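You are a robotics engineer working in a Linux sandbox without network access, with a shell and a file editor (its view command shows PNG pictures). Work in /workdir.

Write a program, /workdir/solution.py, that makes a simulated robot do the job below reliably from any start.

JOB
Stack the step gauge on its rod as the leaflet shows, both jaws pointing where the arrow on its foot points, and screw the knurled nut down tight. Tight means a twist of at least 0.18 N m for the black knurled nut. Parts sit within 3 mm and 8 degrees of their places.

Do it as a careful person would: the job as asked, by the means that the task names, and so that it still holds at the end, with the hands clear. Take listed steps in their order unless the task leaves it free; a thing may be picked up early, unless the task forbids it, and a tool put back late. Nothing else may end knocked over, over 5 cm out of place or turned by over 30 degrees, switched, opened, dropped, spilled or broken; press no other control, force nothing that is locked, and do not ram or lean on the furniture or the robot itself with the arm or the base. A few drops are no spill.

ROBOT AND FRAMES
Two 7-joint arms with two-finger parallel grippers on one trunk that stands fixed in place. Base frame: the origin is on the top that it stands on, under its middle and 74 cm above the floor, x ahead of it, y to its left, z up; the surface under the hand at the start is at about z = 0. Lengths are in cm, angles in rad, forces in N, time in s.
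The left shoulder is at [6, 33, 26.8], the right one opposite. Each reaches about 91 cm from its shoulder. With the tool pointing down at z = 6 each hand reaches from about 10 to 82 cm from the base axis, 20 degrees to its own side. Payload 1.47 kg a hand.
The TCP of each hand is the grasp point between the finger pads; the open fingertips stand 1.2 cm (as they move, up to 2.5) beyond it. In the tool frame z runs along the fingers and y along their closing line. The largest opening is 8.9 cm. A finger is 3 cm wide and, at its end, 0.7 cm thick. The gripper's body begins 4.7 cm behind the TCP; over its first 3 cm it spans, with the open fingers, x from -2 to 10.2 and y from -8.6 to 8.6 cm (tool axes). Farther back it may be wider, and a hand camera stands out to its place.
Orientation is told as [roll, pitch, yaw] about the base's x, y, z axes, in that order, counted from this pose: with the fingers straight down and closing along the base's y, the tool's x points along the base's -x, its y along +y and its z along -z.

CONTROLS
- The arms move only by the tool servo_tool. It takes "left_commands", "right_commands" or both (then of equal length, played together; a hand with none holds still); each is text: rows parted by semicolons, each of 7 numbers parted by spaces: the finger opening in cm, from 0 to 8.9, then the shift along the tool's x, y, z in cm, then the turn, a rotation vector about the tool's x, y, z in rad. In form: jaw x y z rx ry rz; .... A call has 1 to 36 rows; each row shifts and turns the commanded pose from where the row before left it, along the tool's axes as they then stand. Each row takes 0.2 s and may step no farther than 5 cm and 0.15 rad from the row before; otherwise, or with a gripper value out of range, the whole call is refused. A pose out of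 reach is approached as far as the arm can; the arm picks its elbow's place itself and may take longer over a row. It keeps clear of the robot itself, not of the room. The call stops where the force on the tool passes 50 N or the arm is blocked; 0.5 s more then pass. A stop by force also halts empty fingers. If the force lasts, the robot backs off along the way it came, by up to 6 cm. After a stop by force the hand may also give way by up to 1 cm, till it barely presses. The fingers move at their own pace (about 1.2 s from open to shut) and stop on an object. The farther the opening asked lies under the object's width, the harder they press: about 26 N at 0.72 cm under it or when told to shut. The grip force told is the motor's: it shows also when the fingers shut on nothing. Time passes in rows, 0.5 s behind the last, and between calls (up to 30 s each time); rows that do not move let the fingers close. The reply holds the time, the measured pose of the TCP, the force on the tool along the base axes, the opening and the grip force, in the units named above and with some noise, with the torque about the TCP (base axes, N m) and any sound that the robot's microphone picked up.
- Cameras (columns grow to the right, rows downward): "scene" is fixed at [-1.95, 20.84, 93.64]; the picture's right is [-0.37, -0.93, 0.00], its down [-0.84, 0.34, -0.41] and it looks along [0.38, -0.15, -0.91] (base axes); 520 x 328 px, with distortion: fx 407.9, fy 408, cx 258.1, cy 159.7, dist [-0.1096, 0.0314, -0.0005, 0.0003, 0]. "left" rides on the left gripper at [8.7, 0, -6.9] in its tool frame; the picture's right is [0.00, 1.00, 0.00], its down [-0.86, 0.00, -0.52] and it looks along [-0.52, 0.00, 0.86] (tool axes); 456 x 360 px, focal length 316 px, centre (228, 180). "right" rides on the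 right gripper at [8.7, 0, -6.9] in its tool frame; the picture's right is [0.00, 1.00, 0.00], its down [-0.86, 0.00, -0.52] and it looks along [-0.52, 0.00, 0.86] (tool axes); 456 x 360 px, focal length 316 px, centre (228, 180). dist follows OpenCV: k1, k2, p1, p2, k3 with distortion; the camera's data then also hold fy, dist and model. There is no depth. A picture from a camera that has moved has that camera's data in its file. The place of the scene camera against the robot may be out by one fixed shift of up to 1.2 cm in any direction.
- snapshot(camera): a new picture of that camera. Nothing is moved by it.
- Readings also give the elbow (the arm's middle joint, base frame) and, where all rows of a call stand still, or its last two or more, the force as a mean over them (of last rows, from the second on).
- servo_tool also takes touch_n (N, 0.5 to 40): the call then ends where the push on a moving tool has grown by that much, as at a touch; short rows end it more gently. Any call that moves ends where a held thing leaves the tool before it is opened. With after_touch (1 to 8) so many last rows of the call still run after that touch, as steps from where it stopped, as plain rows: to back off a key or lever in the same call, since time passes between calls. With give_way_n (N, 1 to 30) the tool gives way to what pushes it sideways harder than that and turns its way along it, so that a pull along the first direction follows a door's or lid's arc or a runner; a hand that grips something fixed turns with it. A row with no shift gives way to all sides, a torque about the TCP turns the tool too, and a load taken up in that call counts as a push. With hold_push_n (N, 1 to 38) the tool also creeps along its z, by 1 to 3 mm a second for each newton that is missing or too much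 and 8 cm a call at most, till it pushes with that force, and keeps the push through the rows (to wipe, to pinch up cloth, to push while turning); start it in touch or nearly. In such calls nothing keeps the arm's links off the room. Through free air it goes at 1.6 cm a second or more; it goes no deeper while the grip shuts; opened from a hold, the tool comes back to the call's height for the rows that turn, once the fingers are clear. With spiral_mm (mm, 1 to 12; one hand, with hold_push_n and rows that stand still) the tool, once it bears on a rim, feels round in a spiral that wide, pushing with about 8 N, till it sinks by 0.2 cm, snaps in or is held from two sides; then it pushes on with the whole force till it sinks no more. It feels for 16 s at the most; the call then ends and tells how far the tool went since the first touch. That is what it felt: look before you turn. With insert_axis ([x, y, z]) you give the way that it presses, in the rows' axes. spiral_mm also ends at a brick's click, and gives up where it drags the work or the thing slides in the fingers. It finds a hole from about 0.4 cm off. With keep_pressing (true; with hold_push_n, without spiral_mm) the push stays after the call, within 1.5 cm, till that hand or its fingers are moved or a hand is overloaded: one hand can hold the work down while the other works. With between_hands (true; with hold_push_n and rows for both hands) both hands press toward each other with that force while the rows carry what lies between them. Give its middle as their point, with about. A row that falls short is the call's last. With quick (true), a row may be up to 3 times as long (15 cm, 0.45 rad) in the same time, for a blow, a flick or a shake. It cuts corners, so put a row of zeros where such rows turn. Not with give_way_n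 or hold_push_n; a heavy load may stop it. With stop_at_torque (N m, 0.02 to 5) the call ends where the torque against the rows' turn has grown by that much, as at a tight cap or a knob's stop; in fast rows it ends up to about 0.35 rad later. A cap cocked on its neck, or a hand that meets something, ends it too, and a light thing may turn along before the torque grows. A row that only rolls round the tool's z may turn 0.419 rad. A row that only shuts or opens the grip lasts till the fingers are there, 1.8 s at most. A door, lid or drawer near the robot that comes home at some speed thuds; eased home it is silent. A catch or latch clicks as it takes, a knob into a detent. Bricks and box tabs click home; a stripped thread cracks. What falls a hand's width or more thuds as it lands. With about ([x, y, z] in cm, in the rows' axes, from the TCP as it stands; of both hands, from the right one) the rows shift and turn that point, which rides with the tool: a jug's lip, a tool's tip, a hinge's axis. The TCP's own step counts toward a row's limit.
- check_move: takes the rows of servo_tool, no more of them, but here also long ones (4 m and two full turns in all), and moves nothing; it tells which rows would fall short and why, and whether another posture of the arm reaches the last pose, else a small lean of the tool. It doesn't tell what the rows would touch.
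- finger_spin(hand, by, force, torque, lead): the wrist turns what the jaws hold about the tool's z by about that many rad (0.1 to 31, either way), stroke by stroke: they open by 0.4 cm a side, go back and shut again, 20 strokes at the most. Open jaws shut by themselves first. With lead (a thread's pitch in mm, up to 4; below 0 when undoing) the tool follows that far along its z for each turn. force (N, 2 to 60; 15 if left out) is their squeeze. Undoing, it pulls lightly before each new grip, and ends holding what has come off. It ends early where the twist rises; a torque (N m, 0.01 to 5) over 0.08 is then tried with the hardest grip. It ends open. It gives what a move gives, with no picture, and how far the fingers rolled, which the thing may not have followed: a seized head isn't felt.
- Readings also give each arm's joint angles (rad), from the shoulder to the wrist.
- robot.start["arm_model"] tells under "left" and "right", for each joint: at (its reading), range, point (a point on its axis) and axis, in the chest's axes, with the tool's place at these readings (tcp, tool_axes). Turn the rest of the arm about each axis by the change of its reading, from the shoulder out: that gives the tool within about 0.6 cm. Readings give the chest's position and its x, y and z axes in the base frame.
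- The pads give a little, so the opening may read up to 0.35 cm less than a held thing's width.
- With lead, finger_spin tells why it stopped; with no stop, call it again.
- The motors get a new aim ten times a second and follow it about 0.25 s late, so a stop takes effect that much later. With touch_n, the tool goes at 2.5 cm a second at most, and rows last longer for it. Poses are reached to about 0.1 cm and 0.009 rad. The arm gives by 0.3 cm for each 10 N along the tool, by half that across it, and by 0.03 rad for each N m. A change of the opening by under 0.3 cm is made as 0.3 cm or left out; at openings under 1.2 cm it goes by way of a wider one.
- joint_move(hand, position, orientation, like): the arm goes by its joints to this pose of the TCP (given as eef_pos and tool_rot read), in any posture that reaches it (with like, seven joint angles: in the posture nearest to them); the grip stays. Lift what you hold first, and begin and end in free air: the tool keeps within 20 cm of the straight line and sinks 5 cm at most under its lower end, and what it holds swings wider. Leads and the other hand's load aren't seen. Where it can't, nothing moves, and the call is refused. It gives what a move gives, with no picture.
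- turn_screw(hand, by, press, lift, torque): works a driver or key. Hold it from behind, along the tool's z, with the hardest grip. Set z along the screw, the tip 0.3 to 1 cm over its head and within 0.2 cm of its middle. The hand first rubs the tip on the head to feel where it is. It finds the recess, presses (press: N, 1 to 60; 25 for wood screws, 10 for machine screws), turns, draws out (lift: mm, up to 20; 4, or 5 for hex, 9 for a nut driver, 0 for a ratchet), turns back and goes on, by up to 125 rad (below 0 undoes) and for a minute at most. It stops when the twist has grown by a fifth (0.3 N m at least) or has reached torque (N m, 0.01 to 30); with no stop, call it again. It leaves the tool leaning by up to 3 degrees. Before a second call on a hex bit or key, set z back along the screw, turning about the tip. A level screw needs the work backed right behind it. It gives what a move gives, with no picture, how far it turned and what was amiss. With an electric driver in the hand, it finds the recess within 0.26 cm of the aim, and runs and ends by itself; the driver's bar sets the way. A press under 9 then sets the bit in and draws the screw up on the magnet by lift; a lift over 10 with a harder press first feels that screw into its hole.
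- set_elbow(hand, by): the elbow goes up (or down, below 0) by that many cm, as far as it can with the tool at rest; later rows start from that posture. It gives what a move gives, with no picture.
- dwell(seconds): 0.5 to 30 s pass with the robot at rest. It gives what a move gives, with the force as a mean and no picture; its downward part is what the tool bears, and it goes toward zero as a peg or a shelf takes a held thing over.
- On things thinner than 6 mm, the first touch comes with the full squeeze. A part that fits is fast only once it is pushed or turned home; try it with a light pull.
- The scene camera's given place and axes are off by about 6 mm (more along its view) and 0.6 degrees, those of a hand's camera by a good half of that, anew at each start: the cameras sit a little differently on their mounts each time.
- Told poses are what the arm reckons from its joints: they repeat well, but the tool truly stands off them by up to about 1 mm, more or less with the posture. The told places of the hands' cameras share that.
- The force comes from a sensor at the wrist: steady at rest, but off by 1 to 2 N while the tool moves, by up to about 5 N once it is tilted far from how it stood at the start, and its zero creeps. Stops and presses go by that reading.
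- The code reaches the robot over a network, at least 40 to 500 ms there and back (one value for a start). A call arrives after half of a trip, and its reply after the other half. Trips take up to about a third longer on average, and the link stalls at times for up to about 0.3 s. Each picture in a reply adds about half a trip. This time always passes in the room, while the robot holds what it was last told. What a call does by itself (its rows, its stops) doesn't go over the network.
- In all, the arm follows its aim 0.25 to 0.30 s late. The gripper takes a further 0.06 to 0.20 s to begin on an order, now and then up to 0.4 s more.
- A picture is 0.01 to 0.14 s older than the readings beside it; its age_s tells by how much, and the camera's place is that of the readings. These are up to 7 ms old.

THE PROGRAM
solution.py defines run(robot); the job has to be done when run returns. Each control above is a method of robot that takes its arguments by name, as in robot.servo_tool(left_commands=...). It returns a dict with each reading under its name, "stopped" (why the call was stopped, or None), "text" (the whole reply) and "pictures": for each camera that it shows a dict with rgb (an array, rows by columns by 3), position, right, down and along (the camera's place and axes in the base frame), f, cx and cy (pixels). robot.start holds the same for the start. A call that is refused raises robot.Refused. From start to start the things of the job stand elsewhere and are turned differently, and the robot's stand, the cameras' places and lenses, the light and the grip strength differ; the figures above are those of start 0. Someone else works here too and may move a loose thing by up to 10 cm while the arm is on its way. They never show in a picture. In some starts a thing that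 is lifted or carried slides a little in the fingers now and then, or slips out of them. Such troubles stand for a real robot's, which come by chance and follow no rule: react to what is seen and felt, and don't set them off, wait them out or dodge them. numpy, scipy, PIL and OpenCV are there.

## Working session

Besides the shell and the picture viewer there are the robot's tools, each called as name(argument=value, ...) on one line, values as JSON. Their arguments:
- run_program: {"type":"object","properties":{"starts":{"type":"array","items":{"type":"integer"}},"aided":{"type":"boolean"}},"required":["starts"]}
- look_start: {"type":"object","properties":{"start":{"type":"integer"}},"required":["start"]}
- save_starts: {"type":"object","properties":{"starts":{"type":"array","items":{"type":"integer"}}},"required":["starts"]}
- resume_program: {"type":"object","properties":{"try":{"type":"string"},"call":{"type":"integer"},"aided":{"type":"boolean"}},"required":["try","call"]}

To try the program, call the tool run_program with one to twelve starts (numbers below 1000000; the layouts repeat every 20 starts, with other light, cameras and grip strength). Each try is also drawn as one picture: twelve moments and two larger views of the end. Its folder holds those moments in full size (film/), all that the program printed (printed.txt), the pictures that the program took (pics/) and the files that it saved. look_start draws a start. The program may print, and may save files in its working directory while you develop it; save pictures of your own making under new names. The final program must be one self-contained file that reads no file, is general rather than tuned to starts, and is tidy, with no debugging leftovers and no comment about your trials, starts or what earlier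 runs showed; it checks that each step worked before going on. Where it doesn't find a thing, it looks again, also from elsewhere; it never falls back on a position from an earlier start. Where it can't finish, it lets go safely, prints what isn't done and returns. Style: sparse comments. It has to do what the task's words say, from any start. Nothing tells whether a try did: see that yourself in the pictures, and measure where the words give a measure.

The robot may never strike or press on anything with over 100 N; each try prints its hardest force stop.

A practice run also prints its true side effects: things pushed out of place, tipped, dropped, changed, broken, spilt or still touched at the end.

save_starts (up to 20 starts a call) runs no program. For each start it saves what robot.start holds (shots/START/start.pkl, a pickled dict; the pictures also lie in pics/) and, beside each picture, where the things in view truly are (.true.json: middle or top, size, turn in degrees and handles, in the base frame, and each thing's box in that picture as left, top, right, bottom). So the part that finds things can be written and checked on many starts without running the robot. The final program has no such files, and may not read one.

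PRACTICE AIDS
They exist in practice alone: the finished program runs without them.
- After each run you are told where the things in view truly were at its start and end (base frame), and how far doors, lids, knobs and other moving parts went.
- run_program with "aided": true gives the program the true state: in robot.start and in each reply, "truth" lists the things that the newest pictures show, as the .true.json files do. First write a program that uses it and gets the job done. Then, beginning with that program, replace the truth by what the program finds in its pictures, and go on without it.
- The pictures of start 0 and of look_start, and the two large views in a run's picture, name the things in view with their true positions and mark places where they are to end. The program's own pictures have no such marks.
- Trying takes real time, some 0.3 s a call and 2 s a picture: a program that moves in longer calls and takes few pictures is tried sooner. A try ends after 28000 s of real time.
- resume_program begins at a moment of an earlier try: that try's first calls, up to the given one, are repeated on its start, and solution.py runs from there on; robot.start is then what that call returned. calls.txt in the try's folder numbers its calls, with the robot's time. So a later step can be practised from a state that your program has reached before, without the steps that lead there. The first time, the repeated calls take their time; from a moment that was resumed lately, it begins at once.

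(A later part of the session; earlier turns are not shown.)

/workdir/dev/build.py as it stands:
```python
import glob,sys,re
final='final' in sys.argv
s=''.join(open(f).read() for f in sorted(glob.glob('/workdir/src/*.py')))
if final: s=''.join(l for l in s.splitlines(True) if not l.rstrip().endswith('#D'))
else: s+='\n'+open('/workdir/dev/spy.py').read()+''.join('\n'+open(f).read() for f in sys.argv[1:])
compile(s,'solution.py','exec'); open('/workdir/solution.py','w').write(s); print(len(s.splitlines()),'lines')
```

```bash
cd /workdir && python3 dev/build.py final && sed -n 1,520p solution.py
```

```text
1933 lines
"""Stacks the step gauge on its rod and screws the knurled nut down. Units: cm, rad, N."""
import contextlib
import itertools

import cv2
import numpy as np
from scipy import ndimage, sparse
from scipy.linalg import block_diag
from scipy.optimize import linear_sum_assignment
from scipy.sparse import csgraph
from scipy.spatial.transform import Rotation

HANDS = ("left", "right")
X, Y, Z = np.eye(3)
TOOL_DOWN = np.diag([-1.0, 1.0, -1.0])
CAMERA_AT = np.array([8.7, 0.0, -6.9])
CAMERA_AXES = np.array([[0.0, 1.0, 0.0], [-0.856, 0.0, -0.517], [-0.517, 0.0, 0.856]]).T
rad = np.radians


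class Trouble(Exception):
    """A step did not work."""


class Unreachable(Trouble):
    """The arm cannot go there."""


class Missing(Trouble):
    """A thing is not where it was last seen."""


class Slipped(Missing):
    """The fingers have lost their part."""


class Lost(Trouble):
    """A part is not found anywhere."""


def turn(vector):
    return Rotation.from_rotvec(vector).as_matrix()


def turn_of(R):
    return Rotation.from_matrix(R).as_rotvec()


def unit(v):
    return v / np.maximum(np.linalg.norm(v, axis=-1, keepdims=True), 1e-9)


def heading(v):
    return np.arctan2(v[1], v[0])


class Pose:
    def __init__(self, p=(0, 0, 0), R=np.eye(3)):
        self.p, self.R = np.array(p, float), np.array(R, float)

    def __matmul__(self, other):
        return Pose(self(other.p), self.R @ other.R)

    def __call__(self, points):
        return np.asarray(points) @ self.R.T + self.p

    def inverse(self):
        return Pose(-self.R.T @ self.p, self.R.T)

    def shifted(self, by):
        return Pose(self.p + by, self.R)


class Boxes:
    """Oriented boxes: middles, axes and half sizes."""

    def __init__(self, c=(), R=(), half=()):
        self.c = np.array(c, float).reshape(-1, 3)
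        self.R = np.array(R, float).reshape(-1, 3, 3)
        self.half = np.array(half, float).reshape(-1, 3)

    @classmethod
    def spanning(cls, *spans):
        s = np.sort(np.array(spans, float).reshape(-1, 3, 2), axis=2)
        return cls(s.mean(2), [np.eye(3)] * len(s), (s[..., 1] - s[..., 0]) / 2)

    def __add__(self, other):
        return Boxes(np.r_[self.c, other.c], np.r_[self.R, other.R], np.r_[self.half, other.half])

    def at(self, pose):
        return Boxes(pose(self.c), pose.R @ self.R, self.half)

    def grown(self, by):
        return Boxes(self.c, self.R, np.maximum(self.half + by, 0.01))

    def entry(self, eye, points):
        """At what share of the way from eye to each point the first box is met."""
        start = np.einsum("bij,bi->bj", self.R, eye - self.c)
        ray = (points.reshape(-1, 3) - eye) @ self.R
        ray[np.abs(ray) < 1e-9] = 1e-9
        middle, span = -start[:, None] / ray, self.half[:, None] / np.abs(ray)
        near, far = (middle - span).max(2), (middle + span).min(2)
        return np.where((near < far) & (far > 0), near, np.inf).min(0, initial=np.inf).reshape(points.shape[:-1])

    def hide(self, eye, points):
        return self.entry(eye, points) < 1

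    def depth(self, points):
        """Distance of each point from the nearest box, below zero inside."""
        d = np.abs((points.reshape(1, -1, 3) - self.c[:, None]) @ self.R) - self.half[:, None]
        d = np.linalg.norm(np.maximum(d, 0), axis=2) + np.minimum(d.max(2), 0)
        return d.min(0, initial=99.0).reshape(points.shape[:-1])

    def gaps(self, others, within=3.0):
        """For each box a lower bound of its distance from the others (separating axes)."""
        out = np.full(len(self.c), float(within))
        mine, theirs = ((np.abs(b.R) @ b.half[..., None])[..., 0] for b in (self, others))
        near = np.ones((len(self.c), len(others.c)), bool)
        for k in range(3):
            near &= np.abs(self.c[:, k, None] - others.c[:, k]) < mine[:, k, None] + theirs[:, k] + within
        i, j = np.nonzero(near)
        a, b = self.R[i].transpose(0, 2, 1), others.R[j].transpose(0, 2, 1)
        crossed = np.cross(a[:, :, None], b[:, None]).reshape(-1, 9, 3)
        axes = unit(np.concatenate([a, b, crossed], 1))
        apart = np.abs(axes @ (self.c[i] - others.c[j])[..., None]) - np.abs(axes @ self.R[i]) @ self.half[i, :, None]
        apart = (apart - np.abs(axes @ others.R[j]) @ others.half[j, :, None])[..., 0]
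        apart[:, 6:][np.linalg.norm(crossed, axis=2) < 1e-3] = -99
        np.minimum.at(out, i, apart.max(1, initial=-99))
        return out


# Shapes. An edge row holds: point, tangent, the normals of both faces, outline-only flag, length it stands for.

def rectangle(x0, x1, y0, y1):
    return [(x0, y0), (x1, y0), (x1, y1), (x0, y1)]


def circle(radius, n=24, x=0.0):
    return [(x + radius * np.cos(a), radius * np.sin(a)) for a in np.arange(n) * 2 * np.pi / n]


def line(a, b, step, first, second, outline=False, weight=1.0):
    a, b = np.array(a, float), np.array(b, float)
    length = np.linalg.norm(b - a)
    n = max(1, round(length / step))
    return [[*(a + (b - a) * (i + 0.5) / n), *unit(b - a), *first, *second, outline, weight * length / n]
            for i in range(n)]


def prism(corners, z0, z1, step, smooth=False, bottom=True, bevel=0.0):
    corners, rows = np.array(corners, float), []
    ahead = np.roll(corners, -1, 0)
    normals = np.cross(np.c_[unit(ahead - corners), np.zeros(len(corners))], Z)
    for i, (a, b) in enumerate(zip(corners, ahead)):
        rows += line([*a, z1], [*b, z1], step, Z, normals[i])
        rows += line([*a, z0], [*b, z0], step, -Z, normals[i]) if bottom else []
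        rows += line([*a, z0], [*a, z1], step, normals[i - 1], normals[i], smooth)
    rows = np.array(rows)
    rows[:, :3] -= bevel * (rows[:, 6:9] + rows[:, 9:12]) * (1 - rows[:, 12:13])
    return rows.tolist()


class Kind:
    def __init__(self, name, edges, solid, hiding=None):
        self.name, self.edges, self.solid = name, np.array(edges, float), solid
        self.hiding = solid if hiding is None else hiding


def label_edges(weight):
    marks = [(1.2, y, z) for y, z in rectangle(-1.0, 1.0, -0.32, 0.32)]
    return [row for R in (turn(Z * i * np.pi / 2) for i in range(4)) for a, b in zip(marks, np.roll(marks, 1, 0))
            for row in line(R @ a, R @ b, 0.35, R @ X, R @ X, weight=weight)]


def drum(radius, z0, z1):
    return Boxes([(0, 0, (z0 + z1) / 2)] * 6, [turn(Z * i * np.pi / 6) for i in range(6)],
                 [(0.98 * radius, 0.26 * radius, (z1 - z0) / 2)] * 6)


class Part(Kind):
    """A plate with an outline in x and y and a bore along z through the origin; the nut has a hub underneath.

    light and red are the ranges of its colour against the table; tilted by less than topple, it falls back upright."""

    def __init__(self, name, form, outline, height, light, red=(-4, 4), label=0.0, hub=0.0, bevel=0.016):
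        self.form, self.outline, self.height, self.hub = form, np.array(outline, float), height, hub
        self.tones = np.array([light, red])
        self.topple = rad(22) if hub else np.arctan2(2.3, height) - rad(24)
        low, high = self.outline.min(0), self.outline.max(0)
        self.middle, top, bottom = np.array([*(low + high) / 2, 0]), height / 2, hub - height / 2
        self.corners = np.array([[*c, z] for c in outline for z in (bottom, top)])
        edges = prism(outline, bottom, top, 0.3, form == "round", bevel=bevel) + (label_edges(label) if label else [])
        bore = circle(0.41, 12)
        for up, (a, b) in itertools.product((1, -1), zip(bore, np.roll(bore, 1, 0))):
            edges += line([*a, up * top], [*b, up * top], 1, up * Z, up * Z, weight=1.5)
        solid = {"block": Boxes.spanning([-1.2, 1.2, -1.2, 1.2, -top, top]), "round": drum(high[0], bottom, top),
                 "jaw": Boxes.spanning([-3.2, 1.2, -1.2, 1.2, -top, top], [-4.2, -3.2, -1.1, 1.1, -top, top],
                                       [-5.2, -4.2, -0.75, 0.75, -top, top])}[form]
        if hub:
            rows = np.array(prism(circle(0.95), -top, bottom, 0.3, True))
            rows = rows[rows[:, 8] < 0.5]
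            rim = rows[:, 12] == 0
            rows[rim, 9:12] = unit(rows[rim, 9:12] - Z)
            edges, solid = edges + rows.tolist(), solid + drum(0.95, -top, bottom)
            self.corners = np.r_[self.corners, [[*c, -top] for c in circle(0.95)]]
        super().__init__(name, edges, solid)
        spins = {"block": 4, "jaw": 1, "round": 24}[form]
        self.symmetries = np.array([turn(Z * 2 * np.pi * i / spins) @ turn(X * flip)
                                    for flip in ((0,) if hub else (0, np.pi)) for i in range(spins)])


SQUARE = rectangle(-1.2, 1.2, -1.2, 1.2)
BLADE = [(1.2, -1.2), (1.2, 1.2), (-3.2, 1.2), (-5.2, 0.4), (-5.2, -0.4), (-3.2, -1.2)]
TALL = Part("30 mm steel block", "block", SQUARE, 3.0, (-60, 50), label=0.5)
WHITE = Part("20 mm ceramic block", "block", SQUARE, 2.0, (-40, 50))
SHORT = Part("15 mm steel block", "block", SQUARE, 1.5, (-60, 50), label=0.5)
CARBIDE = Part("10 mm carbide block", "block", SQUARE, 1.0, (-95, -32), label=0.7)
JAW = Part("jaw", "jaw", BLADE, 1.0, (-95, 60), (6, 30))
COLLAR = Part("collar", "round", circle(1.09), 1.0, (-105, 10), (-35, -8), bevel=0.034)
NUT = Part("nut", "round", circle(1.39), 1.6, (-170, -78), hub=0.42, bevel=0.02)
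STACK = (TALL, JAW, WHITE, CARBIDE, JAW, SHORT, COLLAR, NUT)

# The foot's origin lies under the rod, its fence stands toward +y and its arrow points along -x.
PLATE_TOP, STACK_BASE, FENCE_TOP, ROD_TOP, BOARD_TOP = 2.0, 2.2, 11.2, 14.6, 1.8
FOOT = Kind("foot",
            prism(rectangle(-6, 6, -4.24, 4.24), 0, PLATE_TOP - 0.06, 0.6, bottom=False)
            + prism(rectangle(-1.5, 1.5, 1.42, 2.32), PLATE_TOP, FENCE_TOP - 0.02, 0.4, bottom=False)
            + [row for row in prism(circle(0.29), PLATE_TOP + 3, ROD_TOP - 0.1, 0.5, True, False) if row[12]],
            Boxes.spanning([-6, 6, -4.25, 4.25, 0, PLATE_TOP], [-1.5, 1.5, 1.4, 2.33, 0, FENCE_TOP],
                           [-0.3, 0.3, -0.3, 0.3, 0, ROD_TOP]),
            Boxes.spanning([-6, 6, -4.25, 4.25, 0, PLATE_TOP - 0.05], [-1.5, 1.5, 1.42, 2.32, 0, FENCE_TOP],
                           [-0.22, 0.22, -0.22, 0.22, 0, ROD_TOP]))
BOARD = Kind("board",
             [row for R in (turn(Z * i * np.pi / 2) for i in range(4))
              for row in line(R @ [7.97, -7, BOARD_TOP - 0.06], R @ [7.97, 7, BOARD_TOP - 0.06], 0.7, Z, R @ X, True)],
             Boxes.spanning([-8, 8, -7.6, 7.6, 0, BOARD_TOP], [-7.6, 7.6, -8, 8, 0, BOARD_TOP]))


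def leaflet_kind():
    face = Pose((0, 0, 0.2), turn(X * rad(62)))
    strokes = [(-20.3, v, 20.3, v) for v in (0.8, 9.4, 18.0)] + [(-21, 0, 21, 0), (-21, 0, -21, 20), (21, 0, 21, 20)]
    strokes += [(-10.15, 0.8, -10.15, 20), (0, 9.4, 0, 20), (10.15, 9.4, 10.15, 20), (5.1, 0.8, 5.1, 9.4)]
    strokes += 2 * [(8, 1.15, 17.7, 1.15), (8, 7.7, 17.7, 7.7), (8, 1.15, 8, 7.7), (17.7, 1.15, 17.7, 7.7)]
    edges = [row for u0, v0, u1, v1 in strokes
             for row in line(face([u0, v0, 0]), face([u1, v1, 0]), 2.5, face.R @ Z, face.R @ Z)]
    sheet = Boxes.spanning([-21, 21, 0, 30, -0.6, 0]).at(face)
    stand = Boxes.spanning([-21, 21, 1, 20, 0, 1], [-21, 21, 10, 20, 0, 20])
    return Kind("leaflet", edges, sheet.grown(0.5) + stand, sheet)


LEAFLET = leaflet_kind()
BENCH = Kind("bench behind the leaflet", [], Boxes.spanning([10, 60, -90, 90, 0, 90]))
FINGER = np.array([[(1.5, 5.15, 1.14), (1.5, 4.75, 1.14)], [(1.1, 4.44, 1.11), (-0.9, 4.44, 1.11)],
                   [(-1.41, 4.44, 0.7), (-1.41, 4.44, -0.9)], [(1.5, 5.22, -0.4), (1.5, 5.22, 0.9)],
                   [(1.5, 5.32, -2.3), (1.5, 5.32, -0.9)]])
OPEN_FINGERS = Kind("outline of the open fingers",
                    [row for a, b in (*FINGER, *(FINGER[:, ::-1] * [1, -1, 1]))
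                     for row in line(a, b, 0.2, Z, -Z, weight=2)],
                    Boxes())
FIXED, FLAT, FREE = np.zeros((6, 0)), np.eye(6)[:, [0, 1, 5]], np.eye(6)


class Thing:
    """A kind at a pose; ways holds the motions (shift, turn) that a fit may give it."""

    def __init__(self, kind, pose, ways=FLAT):
        self.kind, self.pose, self.ways, self.score, self.share = kind, pose, ways, 0.0, 0.0

    @property
    def middle(self):
        return self.pose(self.kind.middle)

    @property
    def tilt(self):
        return np.arccos(np.clip((self.kind.symmetries[:, :, 2] @ self.pose.R[2]).max(), -1, 1))


def solids(things):
    return sum((t.kind.solid.at(t.pose) for t in things), Boxes())


def hiders(things):
    return sum((t.kind.hiding.at(t.pose) for t in things), Boxes()).grown(-0.03)


# Pictures

CHANNELS = np.array([[35.0, 35, 35], [20, 0, -20], [-10, 20, -10]])
BINS = 8
NORMALS = np.arange(BINS) * np.pi / BINS
CHANCE = 0.33


def sample(image, uv):
    flat = np.asarray(uv, np.float32).reshape(-1, 2)
    rows = np.resize(flat, (len(flat) // 1024 + 1, 1024, 2)) if len(flat) else np.zeros((1, 1, 2), np.float32)
    out = cv2.remap(image, rows, None, cv2.INTER_LINEAR, borderMode=cv2.BORDER_REPLICATE)
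    return out.reshape(-1, *image.shape[2:])[:len(flat)].reshape(uv.shape[:-1] + image.shape[2:])


class View:
    """A picture of a hand camera, with a map of its edges by direction."""

    def __init__(self, picture, arm):
        self.mount = Pose(picture["position"], np.array([picture[k] for k in ("right", "down", "along")]).T)
        self.arm, self.tool = arm, self.mount @ Pose(CAMERA_AT, CAMERA_AXES).inverse()
        self.f, self.centre = picture["f"], np.array([picture["cx"], picture["cy"]]) - 0.5
        self.fingers = finger_boxes(arm.span + 0.3 if arm.held else arm.width).at(self.tool)
        self.held = arm.held.solid.at(self.tool @ arm.grasp) if arm.held else Boxes()
        rgb = cv2.GaussianBlur(picture["rgb"].astype(np.float32), (0, 0), 0.7) + 40
        self.size = np.array(rgb.shape[1::-1])
        self.image, self.tone = cv2.transform(rgb, CHANNELS), cv2.transform(np.log(rgb), CHANNELS)
        self.gain = 1 / cv2.GaussianBlur(rgb.mean(2), (0, 0), 5)
        self.table = np.median(self.tone[rgb[..., 1] >= np.median(rgb[..., 1])][::7], 0)
        self.edges = self.edge_maps()

    def edge_maps(self):
        dx, dy = (cv2.Sobel(self.image, -1, *d, scale=1 / 8) for d in ((1, 0), (0, 1)))
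        x, y = np.meshgrid(np.arange(-4, 5), np.arange(-4, 5))
        slopes, ridges = [], []
        for c, s in zip(np.cos(NORMALS), np.sin(NORMALS)):
            across, along = x * c + y * s, y * c - x * s
            stroke = np.exp(-(across / 0.6) ** 2 - (along / 2.6) ** 2)
            slope = cv2.filter2D(dx * float(c) + dy * float(s), -1, stroke / stroke.sum())
            slope = np.sqrt(cv2.transform(slope * slope, np.ones((1, 3))))
            beside = np.exp(-((np.abs(across) - 2.2) / 0.6) ** 2 - (along / 0.8) ** 2)
            crest = cv2.dilate(slope, ((np.abs(along) < 0.6) & (np.abs(across) < 1.6)).astype(np.uint8))
            ridges.append(self.gain * np.maximum(slope - cv2.filter2D(slope, -1, beside / beside.sum()), 0))
            slopes.append((slope, crest))
        (slope, crest), ridge = np.swapaxes(slopes, 0, 1), np.array(ridges)
        floor = 0.5 + 1.5 * float(np.median((slope * self.gain)[:, ::4, ::4]))
        own = (slope / (slope.max(0) + 1e-6) * (slope / (crest + 1e-6)) ** 2) ** 2
        return ridge ** 2 / (ridge ** 2 + floor ** 2) * own

    @property
    def eye(self):
        return self.mount @ Pose(self.arm.lens[:3], turn(self.arm.lens[3:]))

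    def project(self, points):
        eye = self.eye
        q = (points - eye.p) @ eye.R
        return q[..., :2] / np.maximum(q[..., 2:], 0.1) * self.f + self.centre

    def scale(self, point):
        return self.f / max(1.0, (point - self.eye.p) @ self.eye.R[:, 2])

    def shows(self, points, cover=Boxes()):
        uv = self.project(points)
        inside = ((uv > 3) & (uv < self.size - 4)).all(-1)
        return inside & ~(self.fingers.grown(0.08) + self.held + cover).hide(self.eye.p, points)

    def trace(self, edges, R, p):
        """Edge points for one or many rotations: places, pixels, pixel normals and visible length in cm."""
        back = np.swapaxes(R, -1, -2)
        points = edges[:, :3] @ back + p
        sight = unit(self.eye.p - points)
        first, second = [((edges[:, k:k + 3] @ back) * sight).sum(-1) for k in (6, 9)]
        facing = np.where(edges[:, 12] > 0, (first > 0) != (second > 0), (first > 0) | (second > 0))
        facing &= (edges[:, 6:9] != edges[:, 9:12]).any(1) | (first > 0.2)
        tangent = edges[:, 3:6] @ back
        uv = self.project(points)
        along = unit(self.project(points + 0.01 * tangent) - uv)
        length = edges[:, 13] * np.linalg.norm(np.cross(tangent, sight), axis=-1) * facing
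        return points, uv, along[..., ::-1] * [-1, 1], length

    def visible(self, thing, cover):
        points, uv, normal, length = self.trace(thing.kind.edges, thing.pose.R, thing.pose.p)
        if not isinstance(thing.kind, Part):
            cover = cover + hiders([thing]).grown(-0.04)
        keep = length > 0.01
        keep[keep] = self.shows(points[keep], cover)
        return points[keep], uv[keep], normal[keep], length[keep]

    def strength(self, uv, normal, maps=None):
        maps = self.edges if maps is None else maps
        u, v = np.moveaxis(np.clip(np.round(uv), 0, self.size - 1).astype(int), -1, 0)
        return maps[bin_of(normal), v, u]

    def widened(self, pixels):
        size = 2 * max(1, round(pixels)) + 1
        return np.array([cv2.blur(cv2.dilate(m, np.ones((size, size))), (size, size)) for m in self.edges])

    def patch(self, spot, axes, cell, half):
        """The edge maps beyond chance around spot, widened, on a grid across the line of sight."""
        steps = np.arange(-2 * half, 2 * half + 1) * cell / 2
        uv = self.project(spot + steps[:, None] * axes[0] + steps[:, None, None] * axes[1])
        fine = np.array([sample(m, uv) for m in self.edges])
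        fine = np.maximum(fine, 0.8 * np.maximum(np.roll(fine, 1, 0), np.roll(fine, -1, 0)))
        wide = np.array([cv2.GaussianBlur(cv2.dilate(m, np.ones((3, 3))), (0, 0), 0.8) for m in fine])
        return ((wide - CHANCE) * ((uv > 0) & (uv < self.size)).all(-1))[:, ::2, ::2].astype(np.float32)

    def silhouette(self, boxes):
        mask = np.zeros(self.size[::-1], np.uint8)
        signs = np.array(list(itertools.product((-1, 1), repeat=3)))
        for c, R, half in zip(boxes.c, boxes.R, boxes.half):
            corners = c + signs * half @ R.T
            ahead = (corners - self.eye.p) @ self.eye.R[:, 2] > 0.5
            if ahead.sum() > 2:
                cv2.fillConvexPoly(mask, cv2.convexHull(np.round(self.project(corners[ahead])).astype(np.int32)), 1)
        return mask > 0

    def offsets(self, uv, normal, reach):
        """How far along each normal the picture's edge lies, and how clear it is."""
        steps = np.arange(-reach - 0.5, reach + 0.6, 0.25)
        across, along = uv[:, None] + steps[:, None] * normal[:, None], normal[:, None, ::-1] * [-1, 1]
        profile = sum(sample(self.image, across + k * along) for k in (-1.2, 0, 1.2))
        slope, steps = np.linalg.norm(profile[:, 4:] - profile[:, :-4], axis=2) / 3, steps[2:-2]
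        slope = ndimage.gaussian_filter1d(slope, 1.2, axis=1, mode="nearest") * sample(self.gain, uv)[:, None]
        peak = np.zeros(slope.shape, bool)
        peak[:, 1:-1] = (slope[:, 1:-1] >= slope[:, 2:]) & (slope[:, 1:-1] >= slope[:, :-2])
        merit = peak * slope / (slope + 8) * np.exp(-(steps / reach) ** 2)
        best, rows = np.clip(merit.argmax(1), 1, len(steps) - 2), np.arange(len(uv))
        a, b, c = (slope[rows, best + k] for k in (-1, 0, 1))
        fine = np.clip((a - c) / np.minimum(a - 2 * b + c, -1e-6), -1, 1) / 8
        return steps[best] + fine, peak.any(1) * b ** 2 / (b ** 2 + 16)


def looks_of(thing, view, frame):
    """A kind made of the level edges that the picture shows on a part, print and all, in the given frame."""
    bins, v, u = np.nonzero(view.edges > np.maximum(0.6, 0.99 * view.edges.max(0)))
    normal, body, eye = np.c_[np.cos(NORMALS[bins]), np.sin(NORMALS[bins])], solids([thing]), view.eye
    keep = view.silhouette(body.grown(0.1))[v, u] & (np.abs(normal[:, 1]) > 0.3) & ((u + v) % 3 == 0)
    uv, normal = np.c_[u, v][keep], normal[keep]
    uv = uv + view.offsets(uv, normal, 1.5)[0][:, None] * normal
    rays = np.c_[(uv - view.centre) / view.f, np.ones(len(uv))] @ eye.R.T
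    exact, wide = (body.grown(by).entry(eye.p, eye.p + rays) for by in (0.0, 0.1))
    depth, zero = np.minimum(np.where(exact < wide + 0.5, exact, wide + 0.1), 99), np.zeros(len(uv))
    points = frame.inverse()(eye.p + rays * depth[:, None])
    tangent, facing = np.c_[-normal[:, 1], normal[:, 0], zero] @ eye.R.T @ frame.R, -unit(rays) @ frame.R
    rows = np.c_[points, tangent, facing, facing, zero, 3 * depth / view.f]
    return Kind(thing.kind.name, rows[depth < 99], Boxes())


def bin_of(normal):
    return np.round(np.arctan2(normal[..., 1], normal[..., 0]) * BINS / np.pi).astype(int) % BINS


def fit(things, views, reaches, cover=Boxes(), lenses=()):
    """Draws the things' edges onto the pictures' edges; also corrects the cameras of the arms in lenses."""
    ends = np.cumsum([0] + [t.ways.shape[1] for t in things] + [6] * len(lenses))
    prior = block_diag(*[np.diag(np.abs(t.ways).T @ [2, 2, 2, 5, 5, 5]) for t in things],
                       *[arm.lens_weight for arm in lenses])
    moved, normal_matrix = np.zeros(ends[-1]), prior
    for reach in reaches:
        rows, gaps, weights = [], [], []
        for (i, thing), view in itertools.product(enumerate(things), views):
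            points, uv, normal, length = view.visible(thing, cover + hiders(things[:i] + things[i + 1:]))
            if len(uv) < 3:
                continue
            gap, clear = view.offsets(uv, normal, reach)
            eye = view.eye
            q = (points - eye.p) @ eye.R
            a = np.c_[normal, -(normal * q[:, :2]).sum(1) / q[:, 2]] * view.f / q[:, 2:]
            b = a @ eye.R.T
            J = np.zeros((len(uv), ends[-1]))
            J[:, ends[i]:ends[i + 1]] = np.c_[b, np.cross(points - thing.pose.p, b)] @ thing.ways
            if view.arm in lenses:
                k = len(things) + lenses.index(view.arm)
                J[:, ends[k]:ends[k + 1]] = np.c_[-a, np.cross(a, q)]
            rows.append(J)
            gaps.append(gap)
            weights.append(clear * np.minimum(length, 0.4))
        if not rows:
            return
        J, gap, weight = np.concatenate(rows), np.concatenate(gaps), np.concatenate(weights)
        step = np.zeros(ends[-1])
        for width in (0.7, 0.4, 0.25):
            w = weight / (1 + ((gap - J @ step) / (width * reach)) ** 2)
            normal_matrix = J.T * w @ J + prior
            step = np.linalg.solve(normal_matrix, J.T @ (w * gap) - prior @ moved)
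        for thing, a, b in zip(things, ends, ends[1:]):
            motion = thing.ways @ step[a:b]
            thing.pose = Pose(thing.pose.p + motion[:3], turn(motion[3:]) @ thing.pose.R)
        for arm, a in zip(lenses, ends[len(things):]):
            arm.lens = arm.lens + step[a:a + 6]
            moved[a:a + 6] += step[a:a + 6]
    for arm, a in zip(lenses, ends[len(things):]):
        arm.lens_weight = np.linalg.inv(np.linalg.inv(normal_matrix)[a:a + 6, a:a + 6])


def camera_offset(view):
    """How the camera sits on its hand, and how surely, from the dark outline of the wide open fingers."""
    arm, view.fingers = view.arm, Boxes()
    points, _, outward, _ = view.trace(OPEN_FINGERS.edges, view.tool.R, view.tool.p)
    shifts = np.array(list(itertools.product(np.arange(-10, 11), repeat=3))) * [0.08, 0.08, 0.15]
    uv = view.project(points - (shifts @ view.mount.R.T)[:, None])
    contrast = np.tanh((sample(view.tone, uv + 2 * outward) - sample(view.tone, uv - 2 * outward))[..., 0] / 60).mean(1)
    if contrast.max() > 0.4:
        arm.lens = np.r_[shifts[contrast.argmax()], 0, 0, 0]
        fit([Thing(OPEN_FINGERS, view.tool, FIXED)], [view], (3, 2, 1.5), lenses=[arm])
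    return arm.lens, arm.lens_weight


def evidence(thing, views, cover=Boxes()):
    """Edge length per picture that is found beyond chance, and the share of the visible edges that is found."""
    found = total = 0.0
    for view in views:
        _, uv, normal, length = view.visible(thing, cover)
        strength = np.max([view.strength(uv + k * normal, normal) * (1 - 0.15 * abs(k))
                           for k in (-1.4, -0.7, 0, 0.7, 1.4)], 0)
        found, total = found + strength @ length, total + length.sum()
    return (found - CHANCE * total) / len(views), found / max(total, 1.0)


# Finding things

def table_grid(xs, ys, z):
    return np.array([(x, y, z) for x in xs for y in ys], float)


def find_fixture(kind, views, xs, ys, yaws):
    """The best place on the table for a large thing, searched on a grid."""
    edges = kind.edges[kind.edges[:, 12] == 0][::2] if kind is FOOT else kind.edges[::1 + len(kind.edges) // 130]
    grid = table_grid(xs, ys, 0)
    scores = np.zeros((len(yaws), len(grid)))
    for view in views:
        maps = view.widened(0.4 * view.scale(grid.mean(0)))
        maps -= maps.mean() + 0.1
        for i, yaw in enumerate(yaws):
            points, _, normal, length = view.trace(edges, turn(Z * yaw), grid.mean(0))
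```

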